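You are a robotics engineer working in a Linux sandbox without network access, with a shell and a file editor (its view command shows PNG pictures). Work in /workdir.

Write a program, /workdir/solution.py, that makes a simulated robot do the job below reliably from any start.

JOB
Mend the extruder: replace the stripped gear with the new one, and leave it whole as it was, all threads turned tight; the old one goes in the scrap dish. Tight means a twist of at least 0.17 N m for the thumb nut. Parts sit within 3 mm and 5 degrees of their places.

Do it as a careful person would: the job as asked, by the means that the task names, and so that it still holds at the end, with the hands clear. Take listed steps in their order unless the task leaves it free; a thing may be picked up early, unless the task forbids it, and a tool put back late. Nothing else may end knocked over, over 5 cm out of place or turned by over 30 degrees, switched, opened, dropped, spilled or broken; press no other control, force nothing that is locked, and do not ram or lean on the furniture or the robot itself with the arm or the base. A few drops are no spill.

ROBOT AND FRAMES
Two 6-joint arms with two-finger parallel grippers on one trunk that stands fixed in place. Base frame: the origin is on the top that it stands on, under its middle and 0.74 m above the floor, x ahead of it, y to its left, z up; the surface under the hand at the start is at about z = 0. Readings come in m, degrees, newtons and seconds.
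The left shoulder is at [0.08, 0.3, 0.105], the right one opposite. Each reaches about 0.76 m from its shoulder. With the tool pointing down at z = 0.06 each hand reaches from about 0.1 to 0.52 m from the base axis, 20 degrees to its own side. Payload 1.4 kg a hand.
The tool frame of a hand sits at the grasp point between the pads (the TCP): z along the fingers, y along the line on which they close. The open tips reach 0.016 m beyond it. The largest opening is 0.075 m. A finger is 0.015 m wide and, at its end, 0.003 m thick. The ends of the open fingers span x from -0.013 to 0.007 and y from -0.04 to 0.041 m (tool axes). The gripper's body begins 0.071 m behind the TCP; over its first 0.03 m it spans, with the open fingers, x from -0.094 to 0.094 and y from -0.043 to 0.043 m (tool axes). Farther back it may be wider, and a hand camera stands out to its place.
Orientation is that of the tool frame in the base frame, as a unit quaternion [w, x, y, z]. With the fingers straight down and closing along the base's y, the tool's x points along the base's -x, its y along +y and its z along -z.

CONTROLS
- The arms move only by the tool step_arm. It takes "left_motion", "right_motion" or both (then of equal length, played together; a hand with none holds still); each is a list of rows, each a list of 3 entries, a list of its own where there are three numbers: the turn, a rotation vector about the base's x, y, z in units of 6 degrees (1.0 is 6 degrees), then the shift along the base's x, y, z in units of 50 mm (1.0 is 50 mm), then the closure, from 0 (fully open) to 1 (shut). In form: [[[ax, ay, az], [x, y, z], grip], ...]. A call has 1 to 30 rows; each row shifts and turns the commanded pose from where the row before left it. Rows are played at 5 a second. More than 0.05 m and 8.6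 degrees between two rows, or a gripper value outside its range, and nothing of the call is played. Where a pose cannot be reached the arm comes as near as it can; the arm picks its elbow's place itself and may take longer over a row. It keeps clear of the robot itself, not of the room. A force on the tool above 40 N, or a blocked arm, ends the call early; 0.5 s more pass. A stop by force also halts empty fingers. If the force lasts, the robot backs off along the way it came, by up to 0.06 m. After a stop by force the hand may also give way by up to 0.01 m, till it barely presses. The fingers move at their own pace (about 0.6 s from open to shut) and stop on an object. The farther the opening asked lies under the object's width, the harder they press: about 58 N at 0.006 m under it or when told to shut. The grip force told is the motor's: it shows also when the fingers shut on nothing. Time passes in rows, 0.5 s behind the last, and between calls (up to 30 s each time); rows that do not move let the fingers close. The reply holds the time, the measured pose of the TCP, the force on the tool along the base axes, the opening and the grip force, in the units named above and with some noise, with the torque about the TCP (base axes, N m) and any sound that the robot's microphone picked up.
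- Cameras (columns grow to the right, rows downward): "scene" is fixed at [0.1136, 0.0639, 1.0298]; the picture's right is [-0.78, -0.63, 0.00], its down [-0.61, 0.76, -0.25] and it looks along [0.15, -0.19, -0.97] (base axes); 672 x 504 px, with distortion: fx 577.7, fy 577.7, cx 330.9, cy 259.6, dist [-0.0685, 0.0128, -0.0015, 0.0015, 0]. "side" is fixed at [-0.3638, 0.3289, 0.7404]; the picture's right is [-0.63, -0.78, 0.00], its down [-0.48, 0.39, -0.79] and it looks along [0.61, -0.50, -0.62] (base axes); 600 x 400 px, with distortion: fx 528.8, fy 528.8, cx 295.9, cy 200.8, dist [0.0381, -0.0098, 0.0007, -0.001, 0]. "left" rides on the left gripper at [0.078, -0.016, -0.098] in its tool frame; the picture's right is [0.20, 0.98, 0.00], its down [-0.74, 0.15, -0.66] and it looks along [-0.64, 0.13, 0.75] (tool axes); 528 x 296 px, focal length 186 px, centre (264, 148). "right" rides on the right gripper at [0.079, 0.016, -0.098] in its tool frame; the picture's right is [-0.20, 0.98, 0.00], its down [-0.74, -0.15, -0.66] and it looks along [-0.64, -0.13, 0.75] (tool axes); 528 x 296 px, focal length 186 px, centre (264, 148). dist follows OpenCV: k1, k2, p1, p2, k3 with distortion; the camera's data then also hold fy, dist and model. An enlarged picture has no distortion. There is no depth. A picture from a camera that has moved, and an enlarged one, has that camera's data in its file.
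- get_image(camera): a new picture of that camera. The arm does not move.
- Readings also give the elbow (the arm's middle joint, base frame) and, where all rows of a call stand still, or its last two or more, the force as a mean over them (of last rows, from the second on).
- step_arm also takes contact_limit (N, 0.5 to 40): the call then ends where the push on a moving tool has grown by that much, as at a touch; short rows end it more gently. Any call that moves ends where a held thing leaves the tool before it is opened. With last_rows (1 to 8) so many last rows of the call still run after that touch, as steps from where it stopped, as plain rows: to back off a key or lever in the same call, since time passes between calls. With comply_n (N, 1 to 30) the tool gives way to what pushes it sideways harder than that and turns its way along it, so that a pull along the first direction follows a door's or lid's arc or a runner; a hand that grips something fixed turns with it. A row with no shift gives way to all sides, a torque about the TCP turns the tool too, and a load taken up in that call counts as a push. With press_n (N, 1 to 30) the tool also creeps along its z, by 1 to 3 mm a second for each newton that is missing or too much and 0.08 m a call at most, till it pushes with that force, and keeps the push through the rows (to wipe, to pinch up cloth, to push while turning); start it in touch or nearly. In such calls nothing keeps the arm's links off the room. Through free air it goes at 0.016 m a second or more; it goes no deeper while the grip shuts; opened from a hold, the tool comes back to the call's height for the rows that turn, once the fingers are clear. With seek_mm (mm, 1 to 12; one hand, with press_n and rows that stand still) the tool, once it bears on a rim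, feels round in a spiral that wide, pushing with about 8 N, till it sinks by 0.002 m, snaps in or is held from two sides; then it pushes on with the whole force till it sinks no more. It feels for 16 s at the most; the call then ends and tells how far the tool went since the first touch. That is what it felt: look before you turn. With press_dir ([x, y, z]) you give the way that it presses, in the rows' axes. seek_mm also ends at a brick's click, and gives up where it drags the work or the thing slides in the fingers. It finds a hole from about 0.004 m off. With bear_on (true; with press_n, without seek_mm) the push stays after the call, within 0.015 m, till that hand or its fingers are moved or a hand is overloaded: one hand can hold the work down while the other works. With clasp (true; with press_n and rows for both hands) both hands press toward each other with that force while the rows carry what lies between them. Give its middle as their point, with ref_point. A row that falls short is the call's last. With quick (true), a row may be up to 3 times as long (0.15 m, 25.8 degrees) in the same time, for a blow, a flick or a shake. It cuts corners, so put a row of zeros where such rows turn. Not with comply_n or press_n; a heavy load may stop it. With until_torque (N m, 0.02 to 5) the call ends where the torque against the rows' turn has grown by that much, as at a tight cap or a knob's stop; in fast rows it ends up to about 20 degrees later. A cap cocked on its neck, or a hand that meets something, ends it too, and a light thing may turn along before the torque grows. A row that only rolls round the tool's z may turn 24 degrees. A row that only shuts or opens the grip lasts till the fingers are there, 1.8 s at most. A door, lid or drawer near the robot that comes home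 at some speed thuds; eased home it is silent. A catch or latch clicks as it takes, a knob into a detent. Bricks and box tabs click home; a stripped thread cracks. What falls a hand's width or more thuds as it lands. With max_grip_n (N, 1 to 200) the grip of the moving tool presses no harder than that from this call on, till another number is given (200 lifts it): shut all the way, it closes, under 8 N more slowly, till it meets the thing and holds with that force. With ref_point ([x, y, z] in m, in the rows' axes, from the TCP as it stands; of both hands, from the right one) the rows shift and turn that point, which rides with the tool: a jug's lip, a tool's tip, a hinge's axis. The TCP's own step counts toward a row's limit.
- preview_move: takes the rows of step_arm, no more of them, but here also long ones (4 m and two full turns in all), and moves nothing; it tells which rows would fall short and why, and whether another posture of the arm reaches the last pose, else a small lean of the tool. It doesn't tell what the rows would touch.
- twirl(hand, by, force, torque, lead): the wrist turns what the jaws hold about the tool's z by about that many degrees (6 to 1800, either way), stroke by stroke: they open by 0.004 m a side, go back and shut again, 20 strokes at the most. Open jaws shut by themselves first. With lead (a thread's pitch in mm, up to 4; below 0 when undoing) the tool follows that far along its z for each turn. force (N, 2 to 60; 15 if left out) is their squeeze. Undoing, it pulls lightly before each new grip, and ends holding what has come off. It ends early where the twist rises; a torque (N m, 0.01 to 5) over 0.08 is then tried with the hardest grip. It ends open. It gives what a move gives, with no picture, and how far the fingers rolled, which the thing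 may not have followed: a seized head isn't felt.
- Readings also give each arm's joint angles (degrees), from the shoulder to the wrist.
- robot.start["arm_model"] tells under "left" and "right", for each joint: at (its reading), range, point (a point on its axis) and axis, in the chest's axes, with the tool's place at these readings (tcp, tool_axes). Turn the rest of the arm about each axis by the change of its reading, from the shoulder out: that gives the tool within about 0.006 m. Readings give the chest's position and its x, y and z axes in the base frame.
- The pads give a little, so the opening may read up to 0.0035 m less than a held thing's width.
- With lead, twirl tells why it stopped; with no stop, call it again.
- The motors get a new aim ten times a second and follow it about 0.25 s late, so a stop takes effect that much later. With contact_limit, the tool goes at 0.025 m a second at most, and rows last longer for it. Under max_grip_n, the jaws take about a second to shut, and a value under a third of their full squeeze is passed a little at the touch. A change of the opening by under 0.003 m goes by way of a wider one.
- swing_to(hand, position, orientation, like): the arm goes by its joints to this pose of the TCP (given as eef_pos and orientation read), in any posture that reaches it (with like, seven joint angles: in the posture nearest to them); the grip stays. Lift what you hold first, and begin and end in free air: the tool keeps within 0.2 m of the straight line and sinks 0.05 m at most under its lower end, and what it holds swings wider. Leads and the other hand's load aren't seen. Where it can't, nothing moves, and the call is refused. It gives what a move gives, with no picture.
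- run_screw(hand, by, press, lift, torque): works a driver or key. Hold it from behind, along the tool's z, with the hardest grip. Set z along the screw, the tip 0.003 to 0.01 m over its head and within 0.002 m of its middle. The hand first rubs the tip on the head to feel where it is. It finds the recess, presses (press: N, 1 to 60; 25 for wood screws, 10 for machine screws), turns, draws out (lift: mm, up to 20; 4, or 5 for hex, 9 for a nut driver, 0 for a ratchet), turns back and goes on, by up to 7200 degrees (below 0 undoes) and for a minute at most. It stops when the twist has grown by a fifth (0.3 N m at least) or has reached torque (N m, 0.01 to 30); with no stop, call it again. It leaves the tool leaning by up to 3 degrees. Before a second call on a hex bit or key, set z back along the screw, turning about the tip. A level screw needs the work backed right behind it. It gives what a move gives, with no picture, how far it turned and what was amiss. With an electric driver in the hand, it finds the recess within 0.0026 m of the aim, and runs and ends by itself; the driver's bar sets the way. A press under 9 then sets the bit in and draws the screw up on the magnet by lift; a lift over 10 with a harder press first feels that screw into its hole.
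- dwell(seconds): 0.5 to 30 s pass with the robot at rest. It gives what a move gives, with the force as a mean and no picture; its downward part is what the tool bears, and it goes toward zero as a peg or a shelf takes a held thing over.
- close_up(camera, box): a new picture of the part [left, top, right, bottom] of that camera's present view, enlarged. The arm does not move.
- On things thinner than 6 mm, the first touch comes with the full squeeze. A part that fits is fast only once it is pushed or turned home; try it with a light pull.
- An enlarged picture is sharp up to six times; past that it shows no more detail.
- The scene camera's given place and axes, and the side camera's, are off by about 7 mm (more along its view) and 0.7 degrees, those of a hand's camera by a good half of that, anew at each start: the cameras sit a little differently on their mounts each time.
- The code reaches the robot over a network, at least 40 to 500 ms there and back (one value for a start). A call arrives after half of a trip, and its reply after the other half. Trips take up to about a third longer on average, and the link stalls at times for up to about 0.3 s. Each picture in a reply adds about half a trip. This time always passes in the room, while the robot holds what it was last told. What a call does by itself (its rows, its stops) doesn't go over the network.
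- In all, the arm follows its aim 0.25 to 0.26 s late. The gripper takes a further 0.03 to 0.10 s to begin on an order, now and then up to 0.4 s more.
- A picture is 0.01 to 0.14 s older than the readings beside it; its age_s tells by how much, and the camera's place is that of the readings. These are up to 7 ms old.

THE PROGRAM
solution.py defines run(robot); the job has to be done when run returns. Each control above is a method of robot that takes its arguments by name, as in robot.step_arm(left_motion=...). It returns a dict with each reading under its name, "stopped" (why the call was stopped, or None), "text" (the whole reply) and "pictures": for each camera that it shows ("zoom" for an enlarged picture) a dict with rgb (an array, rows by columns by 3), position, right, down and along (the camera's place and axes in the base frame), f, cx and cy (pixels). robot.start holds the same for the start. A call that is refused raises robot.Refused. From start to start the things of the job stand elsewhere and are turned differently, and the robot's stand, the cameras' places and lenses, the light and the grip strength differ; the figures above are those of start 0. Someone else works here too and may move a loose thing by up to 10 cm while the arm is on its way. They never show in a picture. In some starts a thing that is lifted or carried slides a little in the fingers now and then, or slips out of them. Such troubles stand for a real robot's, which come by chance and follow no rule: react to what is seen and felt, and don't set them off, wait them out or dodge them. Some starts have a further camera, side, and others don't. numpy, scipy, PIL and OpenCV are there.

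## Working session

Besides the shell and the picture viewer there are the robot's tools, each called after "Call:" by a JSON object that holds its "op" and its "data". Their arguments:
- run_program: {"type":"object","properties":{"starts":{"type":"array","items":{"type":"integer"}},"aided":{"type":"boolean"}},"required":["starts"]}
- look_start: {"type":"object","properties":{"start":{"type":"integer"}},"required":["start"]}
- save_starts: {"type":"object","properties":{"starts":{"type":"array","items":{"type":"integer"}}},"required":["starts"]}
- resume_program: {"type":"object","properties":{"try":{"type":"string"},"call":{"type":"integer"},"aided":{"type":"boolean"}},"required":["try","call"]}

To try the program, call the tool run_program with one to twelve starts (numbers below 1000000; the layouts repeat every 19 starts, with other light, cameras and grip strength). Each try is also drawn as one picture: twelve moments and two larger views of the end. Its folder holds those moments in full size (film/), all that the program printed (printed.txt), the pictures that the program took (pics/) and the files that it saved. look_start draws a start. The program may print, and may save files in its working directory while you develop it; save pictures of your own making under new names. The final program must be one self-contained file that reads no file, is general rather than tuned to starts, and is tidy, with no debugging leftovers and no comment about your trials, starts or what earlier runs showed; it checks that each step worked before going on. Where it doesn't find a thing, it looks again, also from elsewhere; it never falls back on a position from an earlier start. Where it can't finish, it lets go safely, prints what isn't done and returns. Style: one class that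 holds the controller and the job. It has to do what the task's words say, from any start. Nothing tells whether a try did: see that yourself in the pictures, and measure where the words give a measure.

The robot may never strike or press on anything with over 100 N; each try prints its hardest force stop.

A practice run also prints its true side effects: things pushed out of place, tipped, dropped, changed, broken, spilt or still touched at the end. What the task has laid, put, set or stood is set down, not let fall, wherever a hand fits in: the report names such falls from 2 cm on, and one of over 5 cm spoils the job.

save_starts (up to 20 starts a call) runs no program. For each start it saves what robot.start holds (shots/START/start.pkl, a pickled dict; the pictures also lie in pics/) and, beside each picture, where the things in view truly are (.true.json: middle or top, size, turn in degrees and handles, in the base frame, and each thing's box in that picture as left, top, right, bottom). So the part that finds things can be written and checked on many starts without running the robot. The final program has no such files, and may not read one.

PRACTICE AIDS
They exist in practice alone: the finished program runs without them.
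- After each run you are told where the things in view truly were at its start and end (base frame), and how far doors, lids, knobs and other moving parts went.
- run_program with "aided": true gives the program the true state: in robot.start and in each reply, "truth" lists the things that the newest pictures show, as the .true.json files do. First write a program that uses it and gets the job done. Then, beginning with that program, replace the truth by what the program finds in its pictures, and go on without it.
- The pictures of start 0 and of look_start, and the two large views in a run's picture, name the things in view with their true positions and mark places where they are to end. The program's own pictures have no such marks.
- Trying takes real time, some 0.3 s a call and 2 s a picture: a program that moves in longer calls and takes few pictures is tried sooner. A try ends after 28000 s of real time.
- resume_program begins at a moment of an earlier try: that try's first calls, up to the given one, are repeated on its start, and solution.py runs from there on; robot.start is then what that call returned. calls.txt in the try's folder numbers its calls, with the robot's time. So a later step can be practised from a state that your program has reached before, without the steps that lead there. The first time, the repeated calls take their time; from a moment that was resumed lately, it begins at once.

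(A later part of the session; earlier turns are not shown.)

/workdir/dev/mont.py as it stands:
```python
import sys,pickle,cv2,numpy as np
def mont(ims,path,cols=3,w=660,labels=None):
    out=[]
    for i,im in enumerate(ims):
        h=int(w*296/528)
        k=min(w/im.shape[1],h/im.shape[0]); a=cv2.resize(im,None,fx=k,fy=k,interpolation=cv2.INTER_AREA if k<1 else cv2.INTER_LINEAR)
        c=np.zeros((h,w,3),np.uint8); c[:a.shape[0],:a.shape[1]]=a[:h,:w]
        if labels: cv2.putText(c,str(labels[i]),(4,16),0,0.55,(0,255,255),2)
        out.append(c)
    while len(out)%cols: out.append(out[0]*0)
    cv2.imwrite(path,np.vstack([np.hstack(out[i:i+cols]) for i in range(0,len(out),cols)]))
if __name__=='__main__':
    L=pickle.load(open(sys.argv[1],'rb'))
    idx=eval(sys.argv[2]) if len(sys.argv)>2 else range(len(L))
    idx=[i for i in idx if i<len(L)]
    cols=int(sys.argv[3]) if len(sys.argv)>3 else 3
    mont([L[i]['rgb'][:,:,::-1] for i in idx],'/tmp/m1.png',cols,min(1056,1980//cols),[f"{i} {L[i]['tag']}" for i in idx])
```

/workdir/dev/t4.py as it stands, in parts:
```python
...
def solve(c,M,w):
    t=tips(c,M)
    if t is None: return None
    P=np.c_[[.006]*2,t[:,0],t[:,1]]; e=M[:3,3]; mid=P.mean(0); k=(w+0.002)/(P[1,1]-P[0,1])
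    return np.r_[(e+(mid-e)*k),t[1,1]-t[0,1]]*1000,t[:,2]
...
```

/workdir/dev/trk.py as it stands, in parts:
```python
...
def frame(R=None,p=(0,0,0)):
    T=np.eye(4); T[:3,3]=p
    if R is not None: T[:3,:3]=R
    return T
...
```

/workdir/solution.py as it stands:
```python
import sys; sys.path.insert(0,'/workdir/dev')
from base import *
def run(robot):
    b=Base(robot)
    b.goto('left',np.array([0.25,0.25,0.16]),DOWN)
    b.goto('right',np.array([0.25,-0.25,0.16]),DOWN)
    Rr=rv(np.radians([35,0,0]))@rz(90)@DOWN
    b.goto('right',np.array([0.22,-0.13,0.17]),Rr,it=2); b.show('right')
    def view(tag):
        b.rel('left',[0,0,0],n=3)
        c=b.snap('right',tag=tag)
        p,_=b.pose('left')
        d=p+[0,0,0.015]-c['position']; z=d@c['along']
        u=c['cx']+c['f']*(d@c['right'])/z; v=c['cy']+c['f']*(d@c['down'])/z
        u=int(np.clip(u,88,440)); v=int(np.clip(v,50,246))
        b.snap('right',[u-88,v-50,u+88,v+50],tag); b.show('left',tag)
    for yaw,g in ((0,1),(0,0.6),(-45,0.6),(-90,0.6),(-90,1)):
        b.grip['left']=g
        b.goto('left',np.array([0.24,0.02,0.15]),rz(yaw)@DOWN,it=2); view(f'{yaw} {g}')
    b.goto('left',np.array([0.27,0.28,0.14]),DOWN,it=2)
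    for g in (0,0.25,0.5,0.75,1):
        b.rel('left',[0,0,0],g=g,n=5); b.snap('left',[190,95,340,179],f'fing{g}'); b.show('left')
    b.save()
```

```bash
cd /workdir/dev; mkdir -p src; cat > src/10_head.py <<'E'
"""Replace the stripped gear of the extruder and build it up again.

The arms' readings are some millimetres and degrees off, so every fine move is
guided by the hand camera: the outlines of known shapes are fitted to its
pictures, and each fit of the extruder also corrects a model of that arm.
Lengths are in metres, poses are 4 x 4 matrices, and the world frame is the one
in which the scene camera sees the table.
"""
from collections import namedtuple
from types import SimpleNamespace

import cv2
import numpy as np
from scipy.spatial import ConvexHull
from scipy.spatial.transform import Rotation

# An upright box (half sizes a, b) or cylinder (radius a, b None) from z0 to z1.
# Solids without `edges` only hide what lies behind them.
Solid = namedtuple("Solid", "x y a b z0 z1 edges", defaults=(True,))

STUD_X, SHAFT_X, AXLE_X = 0.056, -0.009, 0.015
FRAME = [
    Solid(0, 0, 0.085, 0.035, 0.0039, 0.004),
    Solid(0, 0, 0.0677, 0.022, 0.0507, 0.0557),
    Solid(SHAFT_X, 0, 0.021, 0.021, 0.010, 0.050, False),
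    Solid(0.054, 0, 0.005, 0.022, 0.004, 0.050, False),
    Solid(-0.054, 0, 0.005, 0.022, 0.004, 0.050, False),
    Solid(STUD_X, 0, 0.009, None, 0.056, 0.082, False),
    Solid(-STUD_X, 0, 0.009, None, 0.056, 0.082, False),
]
# Shapes of the loose parts, each standing on z = 0.
SHAPES = {
    "cover": [Solid(0, 0, 0.068, 0.022, 0, 0.010)],
    "nut": [Solid(0, 0, 0.0125, None, 0.0048, 0.0134)],
    "knob": [Solid(0, 0, 0.0126, None, 0.0005, 0.0138), Solid(0, 0, 0.0116, None, 0.0138, 0.0171)],
    "gear": [Solid(0, 0, 0.0175, None, 0, 0.010), Solid(0, 0, 0.007, None, 0.010, 0.020)],
}
# Sections of a finger in tool axes: z, least x, greatest x, thickness.
FINGER = [(0.016, -0.005, 0.007, 0.0035), (-0.007, -0.024, 0.008, 0.0095),
          (-0.045, -0.056, 0.009, 0.032), (-0.062, -0.075, 0.010, 0.048)]
FINGERTIP = np.array([0.0058, 0, 0.0155])
FULL_OPENING = 0.075
JOINTS = [0, 1, 3, 4, 5, 6]
DOWN = np.diag([-1.0, 1.0, -1.0])


class Trouble(Exception):
    """A step did not work."""


def turn(vector):
    return Rotation.from_rotvec(vector).as_matrix()


def turn_vector(matrix):
    return Rotation.from_matrix(matrix).as_rotvec()


def about_z(degrees):
    return turn([0, 0, np.radians(degrees)])


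def pose(rotation=None, position=(0, 0, 0)):
    result = np.eye(4)
    result[:3, 3] = position
    if rotation is not None:
        result[:3, :3] = rotation
    return result


def shift(x=0.0, y=0.0, z=0.0):
    return pose(None, (x, y, z))


def inverse(t):
    return pose(t[:3, :3].T, -t[:3, :3].T @ t[:3, 3])


def apply(t, points):
    return np.asarray(points) @ t[:3, :3].T + t[:3, 3]


def small_pose(step):
    """The pose for a shift step[:3] and a turn step[3:]."""
    return pose(turn(step[3:]), step[:3])


def pose_step(t):
    return np.r_[t[:3, 3], turn_vector(t[:3, :3])]


def difference(goal, now):
    """Shift and turn, in the outer frame's axes, that lead from one pose to another."""
    return np.r_[goal[:3, 3] - now[:3, 3], turn_vector(goal[:3, :3] @ now[:3, :3].T)]


def heading(t):
    return np.degrees(np.arctan2(t[1, 0], t[0, 0]))


def tilt(t):
    return np.degrees(np.arccos(min(1.0, abs(t[2, 2]))))


def pointing_down(position, yaw):
    return pose(about_z(yaw) @ DOWN, position)


def spread(position, degrees):
    """A 6 x 6 covariance of a pose from its standard deviations."""
    return np.diag(np.r_[np.broadcast_to(position, 3), np.radians(np.broadcast_to(degrees, 3))] ** 2)


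def placed(solids, x, z, edges=True):
    return [s._replace(x=s.x + x, z0=s.z0 + z, z1=s.z1 + z, edges=s.edges and edges) for s in solids]


def corners(solid):
    if solid.b is None:
        angles = np.arange(12) * np.pi / 6
        ring = solid.a * np.c_[np.cos(angles), np.sin(angles)]
    else:
        ring = np.array([[-1, -1], [1, -1], [1, 1], [-1, 1]]) * [solid.a, solid.b]
    return np.array([(solid.x + x, solid.y + y, z) for z in (solid.z0, solid.z1) for x, y in ring])


def faces(points):
    """The planes that bound the convex hull of some points."""
    return np.unique(ConvexHull(points).equations.round(7), axis=0)


def hidden(planes, eye, points, grow):
    """Which points a convex body, grown a little, hides from the eye."""
    rays = points - eye
    rate = rays @ planes[:, :3].T
    room = grow - planes[:, 3] - planes[:, :3] @ eye
    cross = room / np.where(np.abs(rate) < 1e-9, 1e-9, rate)
    enter = np.where(rate < -1e-9, cross, 0).max(1)
    leave = np.where(rate < -1e-9, 1, cross).min(1)
    return (enter < leave) & (enter < 1 - 3 * grow / np.linalg.norm(rays, axis=1))


def outline(solid, eye, spacing):
    """Rows of point, tangent and outward direction along the edges that face the eye."""
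    if solid.b is None:
        angles = np.linspace(0, 2 * np.pi, max(12, int(2 * np.pi * solid.a / spacing)), endpoint=False)
        normals = np.c_[np.cos(angles), np.sin(angles)]
        rim = solid.a * normals
    else:
        sides = []
        for normal, depth, half in (((1, 0), solid.a, solid.b), ((0, 1), solid.b, solid.a),
                                    ((-1, 0), solid.a, solid.b), ((0, -1), solid.b, solid.a)):
            for along in np.arange(spacing / 2 - half, half, spacing):
                sides.append((*normal, depth * normal[0] - along * normal[1], depth * normal[1] + along * normal[0]))
        normals, rim = np.hsplit(np.array(sides), 2)
    rim = rim + (solid.x, solid.y)
    facing = ((eye[:2] - rim) * normals).sum(1) > 0
    zero = np.zeros(len(rim))
    rows = [np.c_[rim, zero + z, -normals[:, 1], normals[:, 0], zero, normals, zero + up][facing | seen]
            for z, up, seen in ((solid.z1, 1, eye[2] > solid.z1), (solid.z0, -1, eye[2] < solid.z0))]
    if solid.b is None:
        for i in np.flatnonzero(facing != np.roll(facing, 1)):
            normal = normals[i] + normals[i - 1]
            normal /= np.linalg.norm(normal)
            rows += [[(*((solid.x, solid.y) + solid.a * normal), z, 0, 0, 1, *normal, 0)]
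                     for z in np.arange(solid.z0 + spacing / 2, solid.z1, spacing)]
    return np.vstack(rows)


def camera_pose(picture):
    axes = np.c_[picture["right"], picture["down"], picture["along"]]
    return pose(Rotation.from_matrix(axes).as_matrix(), picture["position"])


def pixels(picture, points):
    """Where points, given in the camera's frame, show in a picture."""
    depth = np.maximum(points[..., 2:], 1e-3)
    return points[..., :2] / depth * picture["f"] + (picture["cx"] - 0.5, picture["cy"] - 0.5)


def sample(image, places):
    places = places.astype(np.float32)
    return cv2.remap(image, places[..., 0], places[..., 1], cv2.INTER_LINEAR, borderMode=cv2.BORDER_REPLICATE)


def in_picture(picture, places, margin=2):
    rows, columns = picture["rgb"].shape[:2]
    return ((places >= margin) & (places < (columns - 1 - margin, rows - 1 - margin))).all(-1)


E
cat > src/30_fit.py <<'E'
    # Fitting outlines to pictures

    @staticmethod
    def visible_edges(picture, solids, seen_as, screens):
        """Visible edge points of a shape: in its frame, in the picture, their normals
        there, and how they move in the picture with the shape's pose."""
        eye = inverse(seen_as)[:3, 3]
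        spacing = float(np.clip(4 * np.linalg.norm(eye) / picture["f"], 0.0006, 0.002))
        bodies = [faces(corners(solid)) for solid in solids]
        rows = []
        for i, solid in enumerate(solids):
            if solid.edges:
                part = outline(solid, eye, spacing)
                for j, body in enumerate(bodies):
                    if j != i:
                        part = part[~hidden(body, eye, part[:, :3], 0.0005)]
                rows.append(part)
        rows = np.vstack(rows)
        for screen in screens:
            rows = rows[~hidden(screen, np.zeros(3), apply(seen_as, rows[:, :3]), 0.0007)]
        rows = rows[in_picture(picture, pixels(picture, apply(seen_as, rows[:, :3])))]
        points = rows[:, :3]

        def moved(by):
            return (pixels(picture, apply(seen_as, points + 1e-5 * by)) - places) / 1e-5

        places = pixels(picture, apply(seen_as, points))
        tangents = moved(rows[:, 3:6])
        normals = tangents[:, ::-1] * (1, -1) / (np.linalg.norm(tangents, axis=1, keepdims=True) + 1e-9)
        rates = np.stack([moved(axis) for axis in np.eye(3)]
                         + [moved(np.cross(axis, points)) for axis in np.eye(3)], -1)
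        return places, normals, rates

    @staticmethod
    def nearest_edges(image, places, normals, reach):
        """Distance along each normal to the likeliest edge, and how clear that edge is."""
        steps = np.arange(-reach - 2, reach + 2.01, 0.5)
        line = places[:, None] + steps[:, None] * normals[:, None]
        sideways = normals[:, None, ::-1] * (1, -1)
        profile = sum(sample(image, line + k * sideways) for k in (-1.5, 0, 1.5)) / 3
        change = np.linalg.norm(profile[:, 4:] - profile[:, :-4], axis=2)
        before, here, after = change[:, :-2], change[:, 1:-1], change[:, 2:]
        steps = steps[3:-3]
        score = ((here >= before) & (here > after)) * np.sqrt(np.minimum(here, 60)) * np.exp(-(steps / reach) ** 2)
        best = np.arange(len(places)), score.argmax(1)
        bend = np.minimum(before[best] - 2 * here[best] + after[best], -1e-6)
        distance = steps[best[1]] + np.clip(0.25 * (before[best] - after[best]) / bend, -0.5, 0.5)
        return distance, np.clip((here[best] - 4) / 16, 0, 1) * (score[best] > 0)

    def likely_steps(self, image, places, normals, rates, doubt):
        """Search the poses that the doubt allows for those whose outline lies on edges."""
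        pick = np.linspace(0, len(places) - 1, min(len(places), 200)).astype(int)
        places, normals, rates = places[pick], normals[pick], rates[pick]
        gx, gy = (cv2.Sobel(image, cv2.CV_32F, *d) / 8 for d in ((1, 0), (0, 1)))
        tensor = np.dstack([(gx * gx).sum(2), (gx * gy).sum(2), (gy * gy).sum(2)])
        tensor /= (tensor[..., :1] + tensor[..., 2:]) + 40
        weights = np.c_[normals[:, 0] ** 2 - 0.3, 2 * normals[:, 0] * normals[:, 1], normals[:, 1] ** 2 - 0.3]
        root = np.linalg.cholesky(doubt)
        extent = np.sqrt(((rates @ root) ** 2).sum((1, 2)).mean())
        draws, width = np.zeros((1, 6)), 1.2
        while True:
            blur = max(1.0, extent * width / 6)
            field = cv2.GaussianBlur(tensor, (0, 0), blur)
            draws = draws[self.random.integers(len(draws), size=1500)] + self.random.normal(0, width, (1500, 6))
            where = places + np.einsum("pik,nk->npi", rates @ root, draws)
            score = (sample(field, where) * weights).sum(2).mean(1) * np.exp(-0.004 * (draws ** 2).sum(1))
            draws = draws[np.argsort(-score)[:60]]
            if blur == 1.0:
                return draws[[0, 15, 40]] @ root.T
            width *= 0.5

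    def fit(self, picture, solids, seen_as, doubt, screens=()):
        """Fit a shape to a picture, starting from its pose `seen_as` in the camera's frame.

        Returns the better pose, the step that leads to it, the information that the
        picture holds on that step, and the share of the outline that lies on edges.
        """
        image = cv2.GaussianBlur(picture["rgb"].astype(np.float32), (0, 0), 0.8)
        unit = max(1.0, picture["f"] / 600)
        best = SimpleNamespace(pose=seen_as, step=np.zeros(6), information=np.zeros((6, 6)), share=0.0, merit=-1e9)
        places, normals, rates = self.visible_edges(picture, solids, seen_as, screens)
        if len(places) < 20:
            return best
        prior = np.linalg.inv(doubt)
        for step in [np.zeros(6), *self.likely_steps(image, places, normals, rates, doubt)]:
            for reach in (5, 4, 3, 2, 2):
                places, normals, rates = self.visible_edges(picture, solids, seen_as @ small_pose(step), screens)
                if len(places) < 20:
                    break
                distance, clarity = self.nearest_edges(image, places, normals, reach * unit)
                slope = np.einsum("pi,pik->pk", normals, rates)
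                change = np.zeros(6)
                for _ in range(5):
                    miss = (distance - slope @ change) / unit
                    weight = clarity / (1 + (miss / (0.3 * reach)) ** 2) ** 2 / unit ** 2
                    information = slope.T @ (slope * weight[:, None])
                    change = np.linalg.solve(information + prior, slope.T @ (weight * distance) - prior @ step)
                step = step + change
            else:
                share = np.mean((np.abs(miss) < 1.2) & (clarity > 0.15))
                merit = np.mean(np.minimum(1, 2 * clarity) / (1 + miss ** 2)) - 0.002 * step @ prior @ step
                if merit > best.merit:
                    best = SimpleNamespace(pose=seen_as @ small_pose(step), step=step, information=information,
                                           share=share, merit=merit)
        return best

E
cat > t5.py <<'E'
import pickle,time
exec(open('src/10_head.py').read()+'class X:\n    random=np.random.default_rng(0)\n'+open('src/30_fit.py').read())
from mont import mont
x=X()
L=pickle.load(open('../runs/004_start0/log.pkl','rb')); Ts=pickle.load(open('/tmp/Ts.pkl','rb'))
def toolT(r,h):
    q=r[h+'_orientation']; return pose(Rotation.from_quat([q[1],q[2],q[3],q[0]]).as_matrix(),r[h+'_eef_pos'])
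M=FRAME+placed(SHAPES['cover'],0,.082)+placed(SHAPES['nut'],STUD_X,.092)+placed(SHAPES['nut'],-STUD_X,.092)+placed(SHAPES['knob'],SHAFT_X,.094)
M=placed(M,0,-0.09)
E=pose(about_z(-90),[.235,.03,0.09]); ims=[]
off={'left':[5.8-7.4,4.3,15.5-15.6],'right':[5.8-6.8,2.9,15.5-23]}
rng=np.random.default_rng(1)
for i in Ts:
    c=L[i];h=c['h']; mount=shift(*np.array(off[h])/1000)@inverse(toolT(c['read'],h))@camera_pose(c); w=c['read'][h+'_width']
    hulls=[apply(inverse(mount),[(xx,s*(w/2+t),z) for z,a,b,th in FINGER[k:k+2] for xx in (a,b) for t in (0,th)]) for s in (1,-1) for k in range(3)]
    scr=[faces(p) for p in hulls]
    t=time.time(); f=x.fit(c,M,inverse(camera_pose(c))@E@shift(*rng.normal(0,.008,2)),spread([.012,.012,.006],3),scr)
    d=pose_step(inverse(Ts[i]@shift(z=.09))@f.pose)
    print(i,round(f.share,2),(d[:3]*1000).round(1),np.degrees(d[3:]).round(2),round(time.time()-t,2),(np.sqrt(np.diag(np.linalg.inv(f.information)))*[1e3,1e3,1e3,57,57,57]).round(2))
    im=c['rgb'][:,:,::-1].copy()
    for p in hulls: cv2.polylines(im,[cv2.convexHull(pixels(c,p).astype(np.int32))],True,(0,255,255))
    for u in x.visible_edges(c,M,f.pose,scr)[0]: im[int(u[1]+.5),int(u[0]+.5)]=(0,255,0)
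    ims.append(im)
mont([ims[k] for k in (0,4,9,12,15,21)],'/tmp/m1.png',3,600)
E
python3 t5.py
```

```text
9 0.97 [ 0. -0.  0.] [ 0.05  0.   -0.  ] 0.52 [0.05 0.05 0.13 0.04 0.06 0.03]
11 0.96 [-0. -0.  0.] [ 0.05 -0.   -0.  ] 0.49 [0.05 0.06 0.16 0.04 0.05 0.04]
13 0.89 [-0.  0.  0.] [0.04 0.11 0.  ] 0.45 [0.06 0.04 0.15 0.05 0.12 0.05]
15 0.76 [-0. -0.  0.] [-0.04  0.   -0.01] 0.48 [0.06 0.06 0.16 0.05 0.08 0.05]
17 0.95 [-0.  -0.   0.1] [ 0.04 -0.02  0.01] 0.48 [0.08 0.08 0.22 0.05 0.06 0.04]
19 0.94 [ 0. -0.  0.] [ 0.05 -0.01 -0.  ] 0.42 [0.04 0.04 0.1  0.04 0.08 0.04]
21 0.91 [-0.  -0.1  0. ] [0.06 0.   0.01] 0.39 [0.05 0.09 0.14 0.05 0.05 0.05]
23 0.88 [ 0. -0.  0.] [0.05 0.02 0.01] 0.39 [0.05 0.05 0.15 0.04 0.05 0.04]
25 0.87 [ 0.1 -0.2  0.2] [0.14 0.03 0.01] 0.36 [0.08 0.18 0.2  0.08 0.07 0.07]
27 0.86 [ 0.1 -0.7  0.4] [0.38 0.01 0.  ] 0.62 [0.08 0.2  0.13 0.11 0.05 0.07]
29 0.97 [ 0. -0.  0.] [ 0.05  0.   -0.  ] 0.61 [0.05 0.06 0.14 0.04 0.06 0.04]
31 0.91 [-0. -0.  0.] [ 0.06 -0.    0.02] 0.6 [0.05 0.05 0.12 0.04 0.06 0.04]
41 0.7 [-1.  -1.7  3.1] [-1.5  -0.06 -0.03] 0.68 [0.1  0.13 0.25 0.08 0.1  0.06]
43 0.97 [ 0. -0.  0.] [0.06 0.01 0.01] 0.6 [0.06 0.07 0.15 0.05 0.06 0.04]
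45 0.96 [ 0.  -0.   0.1] [ 0.05 -0.04  0.01] 0.6 [0.11 0.04 0.18 0.07 0.14 0.05]
47 0.72 [-0.1 -0.  -0.1] [0.02 0.1  0.01] 0.57 [0.08 0.05 0.18 0.07 0.1  0.06]
49 0.82 [ 2.7 -0.4  1.3] [0.19 1.87 0.46] 0.67 [0.14 0.17 0.45 0.08 0.09 0.05]
51 0.94 [ 0. -0.  0.] [0.07 0.02 0.02] 0.6 [0.05 0.07 0.13 0.05 0.05 0.04]
53 0.87 [ 0.  -0.1  0. ] [0.07 0.01 0.  ] 0.64 [0.06 0.12 0.15 0.06 0.06 0.06]
55 0.95 [ 0.  -0.   0.1] [0.06 0.02 0.01] 0.61 [0.06 0.08 0.17 0.05 0.06 0.04]
57 0.89 [ 0.  -0.1  0.1] [0.1  0.01 0.01] 0.61 [0.08 0.18 0.2  0.09 0.07 0.07]
59 0.87 [-0.  -0.1  0. ] [0.09 0.   0.  ] 0.62 [0.08 0.17 0.11 0.08 0.06 0.09]
61 0.96 [ 0. -0.  0.] [0.06 0.02 0.01] 0.65 [0.05 0.06 0.13 0.04 0.06 0.04]
63 0.92 [ 0. -0.  0.] [0.04 0.   0.  ] 0.6 [0.05 0.06 0.17 0.05 0.1  0.05]
```

View /tmp/m1.png

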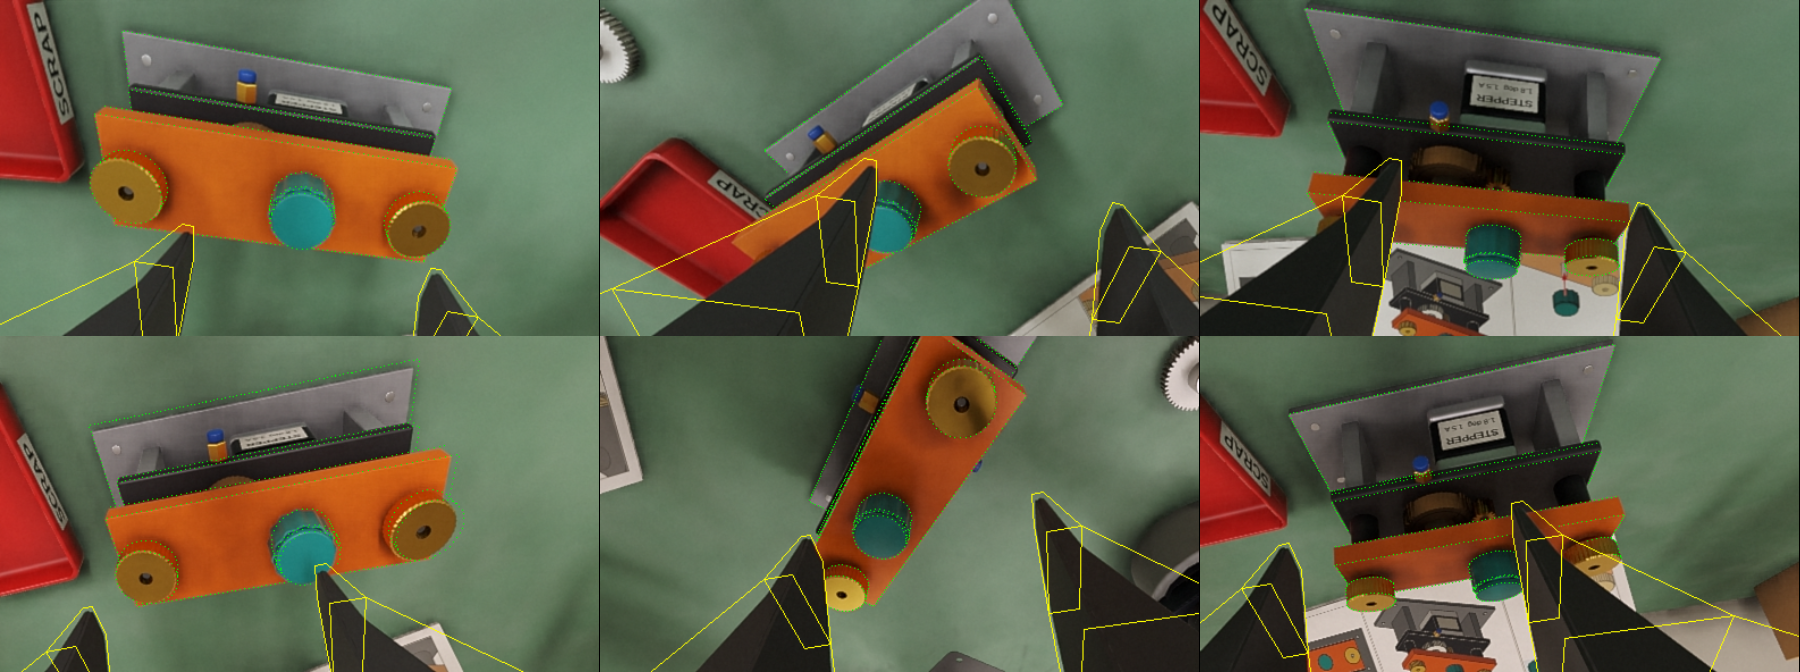

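```bash
cd /workdir/dev; cat > src/20_arm.py <<'E'
class ExtruderRepair:
    """The controller for both arms and the job itself."""

    def __init__(self, robot):
        self.robot = robot
        self.state = robot.start
        self.random = np.random.default_rng(0)
        self.arms = [self.make_arm(name) for name in ("left", "right")]
        self.extruder = None
        self.parts = {}

    # The arms' models

    def make_arm(self, name):
        """An arm's chain of joints and what is known of its errors: joint offsets (6),
        place of its foot (2), seat of its hand (6) and play in the joints (6)."""
        model = self.state["arm_model"][name]
        chest = np.array(self.state["chest position"])
        axes = np.array(model["axis"])[JOINTS]
        arm = SimpleNamespace(
            name=name,
            zero=np.radians(model["at"])[JOINTS],
            limits=np.radians(model["range"])[JOINTS],
            points=np.array(model["point"])[JOINTS] + chest,
            axes=axes / np.linalg.norm(axes, axis=1, keepdims=True),
            tool=pose(Rotation.from_matrix(np.transpose(model["tool_axes"])).as_matrix(), model["tcp"] + chest),
            errors=np.zeros(20),
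            doubt=np.diag(np.r_[np.radians([1.5, 1.2, 1.2, 2.5, 2.5, 3.0]), 0.012, 0.012,
                                [0.001] * 3, np.radians([0.4] * 3), PLAY] ** 2),
            lag=np.zeros(6), opening=FULL_OPENING, calibrated=False, holds=None, held_as=None)
        arm.angles = arm.zero.copy()
        arm.nominal_mount = inverse(self.reading(arm)) @ camera_pose(self.state["pictures"][name])
        arm.mount = arm.nominal_mount
        return arm

    @staticmethod
    def chain(arm, angles):
        """The tool's pose at these joint angles, and its Jacobian."""
        link, axes, points = np.eye(4), [], []
        for axis, point, angle in zip(arm.axes, arm.points, angles - arm.zero):
            axes.append(link[:3, :3] @ axis)
            points.append(apply(link, point))
            rotation = cv2.Rodrigues(axis * angle)[0]
            link = link @ pose(rotation, point - rotation @ point)
        tool = link @ arm.tool
        return tool, np.vstack([np.cross(axes, tool[:3, 3] - points).T, np.transpose(axes)])

    def reading(self, arm):
        w, x, y, z = self.state[arm.name + "_orientation"]
        return pose(Rotation.from_quat([x, y, z, w]).as_matrix(), self.state[arm.name + "_eef_pos"])

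    def tool_at(self, arm, angles, errors=None):
        """Where the tool truly is when the joints read these angles."""
        e = arm.errors if errors is None else errors
        return shift(*e[6:8]) @ self.chain(arm, angles + e[:6] + e[14:])[0] @ small_pose(e[8:14])

    def tool(self, arm):
        return self.tool_at(arm, arm.angles)

    def joints_for(self, arm, goal, margin=1.5):
        """Joint readings that bring the tool truly to a pose, or None if it is out of reach."""
        e = arm.errors
        goal = shift(*-e[6:8]) @ goal @ inverse(small_pose(e[8:14]))
        forward = -goal[:3, 0]
        outward = goal[:3, 3] + 0.044 * forward - 0.17 * goal[:3, 2] - arm.points[0]
        bearing = np.arctan2(outward[1], outward[0])
        roll = (np.arctan2(forward[1], forward[0]) - bearing + np.pi) % (2 * np.pi) - np.pi
        angles = np.array([bearing * arm.axes[0, 2], 0.2, 1.6, 1.3, np.pi / 2, roll * np.sign(arm.axes[5, 2])])
        for _ in range(20):
            now, jacobian = self.chain(arm, angles)
            miss = difference(goal, now)
            if np.abs(miss).max() < 1e-5:
                angles = angles - e[:6] - e[14:]
                room = np.minimum(angles - arm.limits[:, 0], arm.limits[:, 1] - angles)
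                return angles if room.min() > np.radians(margin) and angles[2] > np.radians(20) else None
            step = np.linalg.solve(jacobian.T @ jacobian + 1e-6 * np.eye(6), jacobian.T @ miss)
            angles = angles + step * min(1.0, 0.5 / np.abs(step).max())
        return None

    def leaning(self, arm, position, yaw, most=45):
        """The pose nearest to straight down in which the tool reaches a position, or None."""
        outward = np.asarray(position) - arm.points[0]
        axis = np.array([outward[1], -outward[0], 0]) / np.hypot(*outward[:2])
        for lean in range(0, most + 1, 3):
            goal = pose(turn(axis * np.radians(lean)) @ about_z(yaw) @ DOWN, position)
            if self.joints_for(arm, goal, margin=3) is not None:
                return goal
        return None

    def width(self, arm):
        return self.state[arm.name + "_width"]

    def force(self, arm):
        return np.array(self.state[arm.name + "_wrist_force"])

    # Moving

    def command(self, control, **arguments):
        """Call a control that moves, and take in the new readings."""
        self.state = getattr(self.robot, control)(**arguments)
        for arm in self.arms:
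            angles = np.radians(self.state[arm.name + "_joint angles"])[JOINTS]
            now, jacobian = self.chain(arm, angles)
            weighted = jacobian.T * [1e2, 1e2, 1e2, 1, 1, 1]
            angles += np.linalg.solve(weighted @ jacobian + 2 * np.eye(6), weighted @ difference(self.reading(arm), now))
            travel = np.degrees(np.abs(angles - arm.angles))
            kept = np.r_[np.ones(14), np.exp(-np.maximum(travel - 0.05, 0) / 1.0)]
            arm.errors *= kept
            arm.doubt = arm.doubt * np.outer(kept, kept) + np.diag(
                np.r_[np.radians(0.02) ** 2 * travel, np.zeros(8), PLAY ** 2 * (1 - kept[14:] ** 2)])
            arm.angles = angles
        return self.state

    def play(self, arm, steps, **options):
        """Play rows, each a shift and a turn in the base's axes."""
        grip = float(np.clip(1 - arm.opening / FULL_OPENING, 0, 1))
        rows = [[(np.degrees(step[3:]) / 6).tolist(), (step[:3] / 0.05).tolist(), grip] for step in steps]
        return self.command("step_arm", **{arm.name + "_motion": rows}, **options)

    def follow(self, arm, way, pace=0.025, **options):
        """Move through joint readings, at most `pace` per row, leading each joint by its friction."""
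        before = arm.angles
        way = [before, *way]
        last = way[-1] - way[-2]
        lead = np.where(np.abs(last) > np.radians(0.04), FRICTION * np.sign(last), arm.lag)
        aims = np.array([before + arm.lag] + [angles + lead for angles in way[1:]])
        poses = [self.chain(arm, aim)[0] for aim in aims]
        legs = [difference(b, a) for a, b in zip(poses, poses[1:])]
        rows = np.r_[0, np.cumsum([max(np.linalg.norm(leg[:3]) / pace, np.linalg.norm(leg[3:]) / 0.11, 1e-6)
                                   for leg in legs])]
        count = int(np.ceil(rows[-1] * 1.2))
        share = np.linspace(0, 1, count + 1)
        share = 0.6 * share + 0.4 * share ** 2 * (3 - 2 * share)
        poses = [self.chain(arm, np.array([np.interp(at, rows, joint) for joint in aims.T]))[0]
                 for at in share * rows[-1]]
        steps = [difference(b, a) for a, b in zip(poses, poses[1:])]
        for first in range(0, count, 30):
            stopped = self.play(arm, steps[first:first + 30], **options)["stopped"]
            if stopped:
                arm.lag = np.zeros(6)
                return stopped
        moved = np.abs(arm.angles - before) > np.radians(0.25)
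        arm.lag = np.where(moved, lead, np.clip(aims[-1] - arm.angles, -1.5 * FRICTION, 1.5 * FRICTION))
        return None

    def move(self, arm, goal, pace=0.025, **options):
        """Move the tool in a straight line to a pose. Returns why it stopped early, if it did."""
        now = self.tool(arm)
        step = difference(goal, now)
        count = int(max(np.linalg.norm(step[:3]) / 0.015, np.linalg.norm(step[3:]) / 0.15)) + 1
        way = [self.joints_for(arm, pose(turn(step[3:] * k / count) @ now[:3, :3], now[:3, 3] + step[:3] * k / count), 0.6)
               for k in range(1, count + 1)]
        if way[-1] is None:
            raise Trouble(f"the {arm.name} hand does not reach {goal[:3, 3].round(3)}")
        return self.follow(arm, [angles for angles in way if angles is not None], pace, **options)

    def settle(self, arm, goal, within=0.0005, tries=5):
        """Move to a pose in free air, and correct what friction leaves over."""
        for _ in range(tries):
            miss = difference(goal, self.tool(arm))
            if np.linalg.norm(miss[:2]) < within and abs(miss[2]) < 2 * within and np.linalg.norm(miss[3:]) < 15 * within:
                return
            stopped = self.move(arm, goal)
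            if stopped:
                raise Trouble(f"the {arm.name} hand was stopped: {stopped}")

    def set_opening(self, arm, opening, rows=1, **options):
        arm.opening = opening
        self.play(arm, np.zeros((rows, 6)), **options)

E
python3 - <<'E'
s=open('src/10_head.py').read()
s=s.replace("DOWN = np.diag","# How far each joint trails its command, and how much play it has.\nFRICTION = np.radians([0.12, 0.15, 0.3, 0.15, 0.15, 0.15])\nPLAY = np.radians([0.2, 0.12, 0.12, 0.25, 0.3, 0.3])\nDOWN = np.diag")
open('src/10_head.py','w').write(s)
E
cat > mk.sh <<'E'
#!/bin/bash
# usage: mk.sh [experiment file]
cd /workdir/dev
if [ -n "$1" ]; then cat src/[1-8]*.py dbg.py "$1" > ../solution.py; else cat src/*.py > ../solution.py; fi
python3 -m py_compile ../solution.py && rm -rf ../__pycache__
E
chmod +x mk.sh; cat > dbg.py <<'E'


import pickle, time, os
np.set_printoptions(suppress=True, linewidth=200)
class Spy:
    def __init__(s, robot, job):
        s._r = robot; s._j = job; s.start = robot.start; s.Refused = robot.Refused; s.n = 0
    def __getattr__(s, name):
        def f(**k):
            s.n += 1
            return getattr(s._r, name)(**k)
        return f
class Dev(ExtruderRepair):
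    def __init__(s, robot):
        s.log = []; s.loud = False
        super().__init__(Spy(robot, s))
    def show(s, arm, tag=''):
        l = s.state; h = arm.name; T = s.tool(arm)
        if s.extruder is not None: T = inverse(s.extruder) @ T
        ex = {k: v for k, v in l.items() if not (k.startswith(('left_', 'right_', 'chest', 'left joints', 'right joints')) or k in ('text', 'time', 'pictures', 'stopped', 'truth'))}
        print(f"#{s.robot.n} {l['time']:.0f}s {h[0]} {tag}", (T[:3, 3] * 1000).round(1), f"y{heading(T @ pose(DOWN)):.1f} t{tilt(T):.1f}", 'F', l[h + '_wrist_force'], 'Tz', l[h + '_ft_torque'][2], 'w', l[h + '_width'], l[h + '_finger_force'], l['stopped'] or '', ex or '')
    def snap(s, cam, box=None, tag=''):
        c = dict(s.robot.close_up(camera=cam, box=box or [0, 0, 528, 296])['pictures']['zoom']); c['tag'] = tag; s.log.append(c); return c
    def dump(s): pickle.dump(s.log, open('log.pkl', 'wb'))
    def ckpt(s, name):
        print('CKPT', name, s.robot.n)
        pickle.dump({k: v for k, v in s.__dict__.items() if k not in ('robot', 'log', 'state')} | {'n': s.robot.n}, open(f'ck_{name}.pkl', 'wb'))
    def restore(s, path):
        d = pickle.load(open(path, 'rb')); s.robot.n = d.pop('n'); s.__dict__.update(d)
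E
cat > e1.py <<'E'
def run(robot):
    j=Dev(robot); a=j.arms[0]
    j.move(a,pointing_down([0.25,0.25,0.15],-30))
    j.move(a,pointing_down([0.235,0.06,0.15],-50))
    for k in range(6):
        out=[]; c=a.angles.copy(); q0=c.copy()
        for d in (1.5,-3,3,-0.4,-0.4,-0.4,-0.4,0.4,0.4,0.4):
            c2=c.copy(); c2[k]+=np.radians(d); b=a.angles.copy()
            j.play(a,[difference(j.chain(a,c2)[0],j.chain(a,c)[0])]); c=c2
            out.append(np.degrees(a.angles-b)[k].round(2))
        print('joint',k,np.array(out))
    rng=np.random.default_rng(0)
    for t in range(8):
        g=pointing_down(np.array([0.235,0.06,0.148])+rng.normal(0,[.004,.004,.002]),-50); out=[]
        for i in range(4):
            j.move(a,g); m=difference(g,j.tool(a)); out.append(f"{(m[:3]*1000).round(1)} {np.degrees(np.linalg.norm(m[3:])):.1f}")
        print(' | '.join(out))
E
./mk.sh e1.py
```

```text
(no output)
```

Call:
{"op": "run_program", "data": {"starts": [0,4]}}

```text
start 0: the program ran to its end; ended at 83 s after 94 calls; force stops 0; side effects: none; picture: runs/006_start0/film.png
truly, at the start (base frame, m): new gear middle [0.113, -0.08, 0.01], turned -165.0 degrees; extruder cover middle [0.235, 0.03, 0.087], turned -90.0 degrees; thumb nut middle [0.235, 0.086, 0.099], turned -90.0 degrees; thumb nut middle [0.235, -0.026, 0.099], turned -90.0 degrees; feed knob middle [0.235, 0.039, 0.103], turned -90.0 degrees; stripped gear middle [0.235, 0.015, 0.069], turned -90.0 degrees; scrap top [0.222, -0.133, 0.004], turned -176.0 degrees; scrap dish middle [0.222, -0.133, 0.013], turned -176.0 degrees; leaflet middle [0.531, -0.01, 0.133], turned -72.0 degrees; filament spool middle [0.615, -0.51, 0.033], turned 144.0 degrees; stock carton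 middle [0.615, 0.55, 0.055], turned -95.0 degrees
truly, at the end (base frame, m): new gear middle [0.113, -0.08, 0.01], turned -165.0 degrees; extruder cover middle [0.235, 0.03, 0.087], turned -90.0 degrees; thumb nut middle [0.235, 0.086, 0.099], turned -90.0 degrees; thumb nut middle [0.235, -0.026, 0.099], turned -90.0 degrees; feed knob middle [0.235, 0.039, 0.103], turned -90.0 degrees; stripped gear middle [0.235, 0.015, 0.069], turned -90.0 degrees; scrap top [0.222, -0.133, 0.004], turned -176.0 degrees; scrap dish middle [0.222, -0.133, 0.013], turned -176.0 degrees; leaflet middle [0.531, -0.01, 0.133], turned -72.0 degrees; filament spool middle [0.615, -0.51, 0.033], turned 144.0 degrees
joint 0 [ 1.36 -2.62  2.71 -0.23 -0.5  -0.17 -0.66  0.44  0.25  0.47]
joint 1 [ 0.84 -1.99  2.38 -0.07 -0.03 -0.66 -0.14 -0.05  0.1   0.45]
joint 2 [ 1.49 -2.78  2.82 -0.22 -0.44 -0.87 -0.42  0.64  0.19  0.08]
joint 3 [ 0.58 -1.49  1.53  0.27 -0.06  0.01 -0.62 -0.02  0.22  0.09]
joint 4 [ 0.87 -1.49  1.49  0.21 -0.05 -0.13 -0.42 -0.    0.13  0.  ]
joint 5 [ 0.87 -1.41  1.33  0.28 -0.06 -0.03 -0.6   0.01  0.08 -0.  ]
[-0.7 -3.  -0. ] 1.0 | [ 0.7  0.8 -1.7] 0.6 | [-1.3 -0.  -0. ] 0.7 | [2.  0.7 1.3] 0.1
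[-0.2  0.3  0.7] 0.1 | [-0.7  0.9 -0.1] 0.2 | [ 0.9 -1.6  1.9] 0.4 | [-1.7  2.7 -2.1] 0.5
[ 3.3 -3.6  1.9] 1.2 | [-1.7  1.4 -1.7] 0.6 | [ 0.8 -1.1  1.3] 0.3 | [-0.6  0.8 -0.5] 0.3
[-1.6 -0.8  0.6] 0.9 | [-0.7  2.5 -1.4] 0.7 | [ 0.2 -0.8  1.5] 0.5 | [ 0.3  1.6 -0.7] 0.3
[ 1.4 -2.6  0.7] 0.8 | [-0.6  1.  -1.6] 0.3 | [ 1.1 -0.9  0.6] 0.1 | [-1.2  1.3 -1.5] 0.5
[-1.3  2.3  0.4] 0.8 | [ 1.9 -0.1  2.2] 0.6 | [-0.3  0.9 -1.2] 0.2 | [ 1.3 -2.   1.6] 0.8
[ 1.1 -0.3  0.8] 0.4 | [-0.3  0.5 -2. ] 0.4 | [ 0.6 -1.3  0.7] 0.3 | [-0.6  1.2 -1.6] 0.5
[-1.9  2.2  0.3] 0.6 | [ 1.  -1.2  2.4] 0.6 | [-1.5 -0.3 -1.5] 0.2 | [ 1.9 -1.1  1.2] 0.6

start 4: the program ran to its end; ended at 87 s after 94 calls; force stops 0; side effects: none; picture: runs/006_start4/film.png
truly, at the start (base frame, m): new gear middle [0.336, -0.04, 0.01], turned 135.0 degrees; extruder cover middle [0.235, 0.03, 0.087], turned -90.0 degrees; thumb nut middle [0.235, 0.086, 0.099], turned -90.0 degrees; thumb nut middle [0.235, -0.026, 0.099], turned -90.0 degrees; feed knob middle [0.235, 0.039, 0.103], turned -90.0 degrees; stripped gear middle [0.235, 0.015, 0.069], turned -90.0 degrees; scrap top [0.191, -0.222, 0.004], turned 81.0 degrees; scrap dish middle [0.191, -0.222, 0.013], turned 81.0 degrees; leaflet middle [0.556, 0.032, 0.133], turned -88.0 degrees; filament spool middle [0.615, -0.51, 0.033], turned 144.0 degrees; stock carton middle [0.615, 0.55, 0.055], turned -95.0 degrees
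truly, at the end (base frame, m): new gear middle [0.336, -0.04, 0.01], turned 135.0 degrees; extruder cover middle [0.235, 0.03, 0.087], turned -90.0 degrees; thumb nut middle [0.235, 0.086, 0.099], turned -90.0 degrees; thumb nut middle [0.235, -0.026, 0.099], turned -90.0 degrees; feed knob middle [0.235, 0.039, 0.103], turned -90.0 degrees; stripped gear middle [0.235, 0.015, 0.069], turned -90.0 degrees; scrap top [0.191, -0.222, 0.004], turned 81.0 degrees; scrap dish middle [0.191, -0.222, 0.013], turned 81.0 degrees; filament spool middle [0.615, -0.51, 0.033], turned 144.0 degrees; leaflet middle [0.556, 0.032, 0.133], turned -88.0 degrees
joint 0 [ 1.52 -2.91  2.72 -0.14 -0.41 -0.39 -0.3   0.21  0.41  0.46]
joint 1 [ 1.41 -2.59  2.1   0.18 -0.06 -0.42 -0.26 -0.02  0.36  0.32]
joint 2 [ 1.68 -3.04  2.86 -0.63 -0.38  0.09 -0.61  0.39  0.56  0.44]
joint 3 [ 0.78 -1.62  1.58  0.39 -0.21 -0.12 -0.37 -0.18  0.09  0.25]
joint 4 [ 1.12 -1.62  1.23  0.44 -0.07 -0.13 -0.55  0.1   0.1  -0.  ]
joint 5 [ 0.7  -1.17  1.19  0.3   0.   -0.11 -0.34  0.01  0.    0.07]
[-1.8 -2.4 -0.5] 1.0 | [ 2.  -0.5  1.6] 0.2 | [-1.5  2.2 -1.4] 1.0 | [ 1.3 -0.1  0.6] 0.2
[ 0.8  0.5 -1.5] 0.3 | [-0.1 -1.6  0.3] 0.3 | [ 0.5  1.1 -0.7] 0.2 | [ 0.9 -0.5  0.8] 0.3
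[ 1.2 -1.1  1.2] 0.9 | [-0.1 -0.9 -0.3] 0.3 | [-1.4  2.8 -1.3] 0.8 | [ 0.1 -0.9  1.6] 0.2
[-2.2  1.4 -2.2] 1.0 | [ 3.  -1.3  2.2] 0.8 | [-1.4 -0.5 -0.2] 0.9 | [1.9 0.1 0.6] 0.4
[ 0.4 -1.  -0.3] 0.5 | [0.4 0.2 0.8] 0.1 | [-0.9  0.9 -0.1] 0.4 | [-0.6  1.7 -0.5] 0.5
[-0.5  1.4 -1.9] 0.6 | [ 0.1 -1.8  0.9] 0.6 | [ 0.1  0.7 -0.9] 0.2 | [ 0.6 -2.9  1.6] 0.5
[-0.6  2.  -0.4] 0.4 | [ 0.1 -0.   0.2] 0.1 | [0.1 0.4 0. ] 0.2 | [-0.6  0.5 -0.8] 0.3
[-0.3  1.5 -0.5] 0.9 | [-1.2 -0.  -0.6] 0.2 | [ 1.  -0.8  1.5] 0.9 | [ 0.8 -1.3  1.1] 0.6
```

```bash
cd /workdir/dev; cat > e1.py <<'E'
def run(robot):
    j=Dev(robot); a=j.arms[0]
    j.move(a,pointing_down([0.25,0.25,0.15],-30))
    j.move(a,pointing_down([0.235,0.06,0.15],-50))
    rng=np.random.default_rng(0)
    D=[]
    c=a.angles.copy(); q0=c.copy()
    for t in range(70):
        sc=[1.5,0.3,0.3,0.3,0.15][t%5]
        c2=(q0 if t%5==0 else c)+np.radians(rng.normal(0,sc,6))
        j.play(a,[difference(j.chain(a,c2)[0],j.chain(a,c)[0])]); c=c2
        r=[c-q0,a.angles-q0]
        for k in range(2):
            j.play(a,np.zeros((1,6))); r.append(a.angles-q0)
        D.append(np.degrees(r))
    pickle.dump(np.array(D),open('D.pkl','wb'))
E
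./mk.sh e1.py
```

```text
(no output)
```

Call:
{"op": "run_program", "data": {"starts": [4]}}

```text
start 4: the program ran to its end; ended at 192 s after 212 calls; force stops 0; side effects: none; picture: runs/007_start4/film.png
truly, at the start (base frame, m): new gear middle [0.336, -0.04, 0.01], turned 135.0 degrees; extruder cover middle [0.235, 0.03, 0.087], turned -90.0 degrees; thumb nut middle [0.235, 0.086, 0.099], turned -90.0 degrees; thumb nut middle [0.235, -0.026, 0.099], turned -90.0 degrees; feed knob middle [0.235, 0.039, 0.103], turned -90.0 degrees; stripped gear middle [0.235, 0.015, 0.069], turned -90.0 degrees; scrap top [0.191, -0.222, 0.004], turned 81.0 degrees; scrap dish middle [0.191, -0.222, 0.013], turned 81.0 degrees; leaflet middle [0.556, 0.032, 0.133], turned -88.0 degrees; filament spool middle [0.615, -0.51, 0.033], turned 144.0 degrees; stock carton middle [0.615, 0.55, 0.055], turned -95.0 degrees
truly, at the end (base frame, m): new gear middle [0.336, -0.04, 0.01], turned 135.0 degrees; extruder cover middle [0.235, 0.03, 0.087], turned -90.0 degrees; thumb nut middle [0.235, 0.086, 0.099], turned -90.0 degrees; thumb nut middle [0.235, -0.026, 0.099], turned -90.0 degrees; feed knob middle [0.235, 0.039, 0.103], turned -90.0 degrees; stripped gear middle [0.235, 0.015, 0.069], turned -90.0 degrees; scrap top [0.191, -0.222, 0.004], turned 81.0 degrees; scrap dish middle [0.191, -0.222, 0.013], turned 81.0 degrees; filament spool middle [0.615, -0.51, 0.033], turned 144.0 degrees; leaflet middle [0.556, 0.032, 0.133], turned -88.0 degrees
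```

```bash
cd /workdir; python3 - <<'E'
import pickle,numpy as np,cv2,glob
D=pickle.load(open(sorted(glob.glob('runs/*/D.pkl'))[-1],'rb'))
im=np.full((1200,1800,3),255,np.uint8)
for k in range(6):
    y0=100+200*k
    off=np.mean(D[:,3,k]-D[:,0,k]); 
    cv2.line(im,(0,y0),(1800,y0),(200,200,200))
    for t in range(len(D)):
        x=20+t*25; dc=D[t,0,k]-D[t-1,0,k]
        cv2.line(im,(x,y0),(x,int(y0-np.clip(dc,-1,1)*90)),(0,160,0),3)
        P=np.array([(x+4+6*i,y0+90*(D[t,1+i,k]-D[t,0,k]-off)) for i in range(3)]).astype(np.int32)
        cv2.polylines(im,[P],False,(0,0,255),2)
    print(k,round(off,2),np.std(D[:,2,k]-D[:,1,k]).round(3),np.std(D[:,3,k]-D[:,2,k]).round(3))
cv2.imwrite('/tmp/m1.png',im)
E
```

```text
0 -0.03 0.055 0.01
1 0.39 0.06 0.012
2 -0.16 0.078 0.021
3 0.44 0.14 0.013
4 0.51 0.112 0.013
5 0.57 0.131 0.007
```

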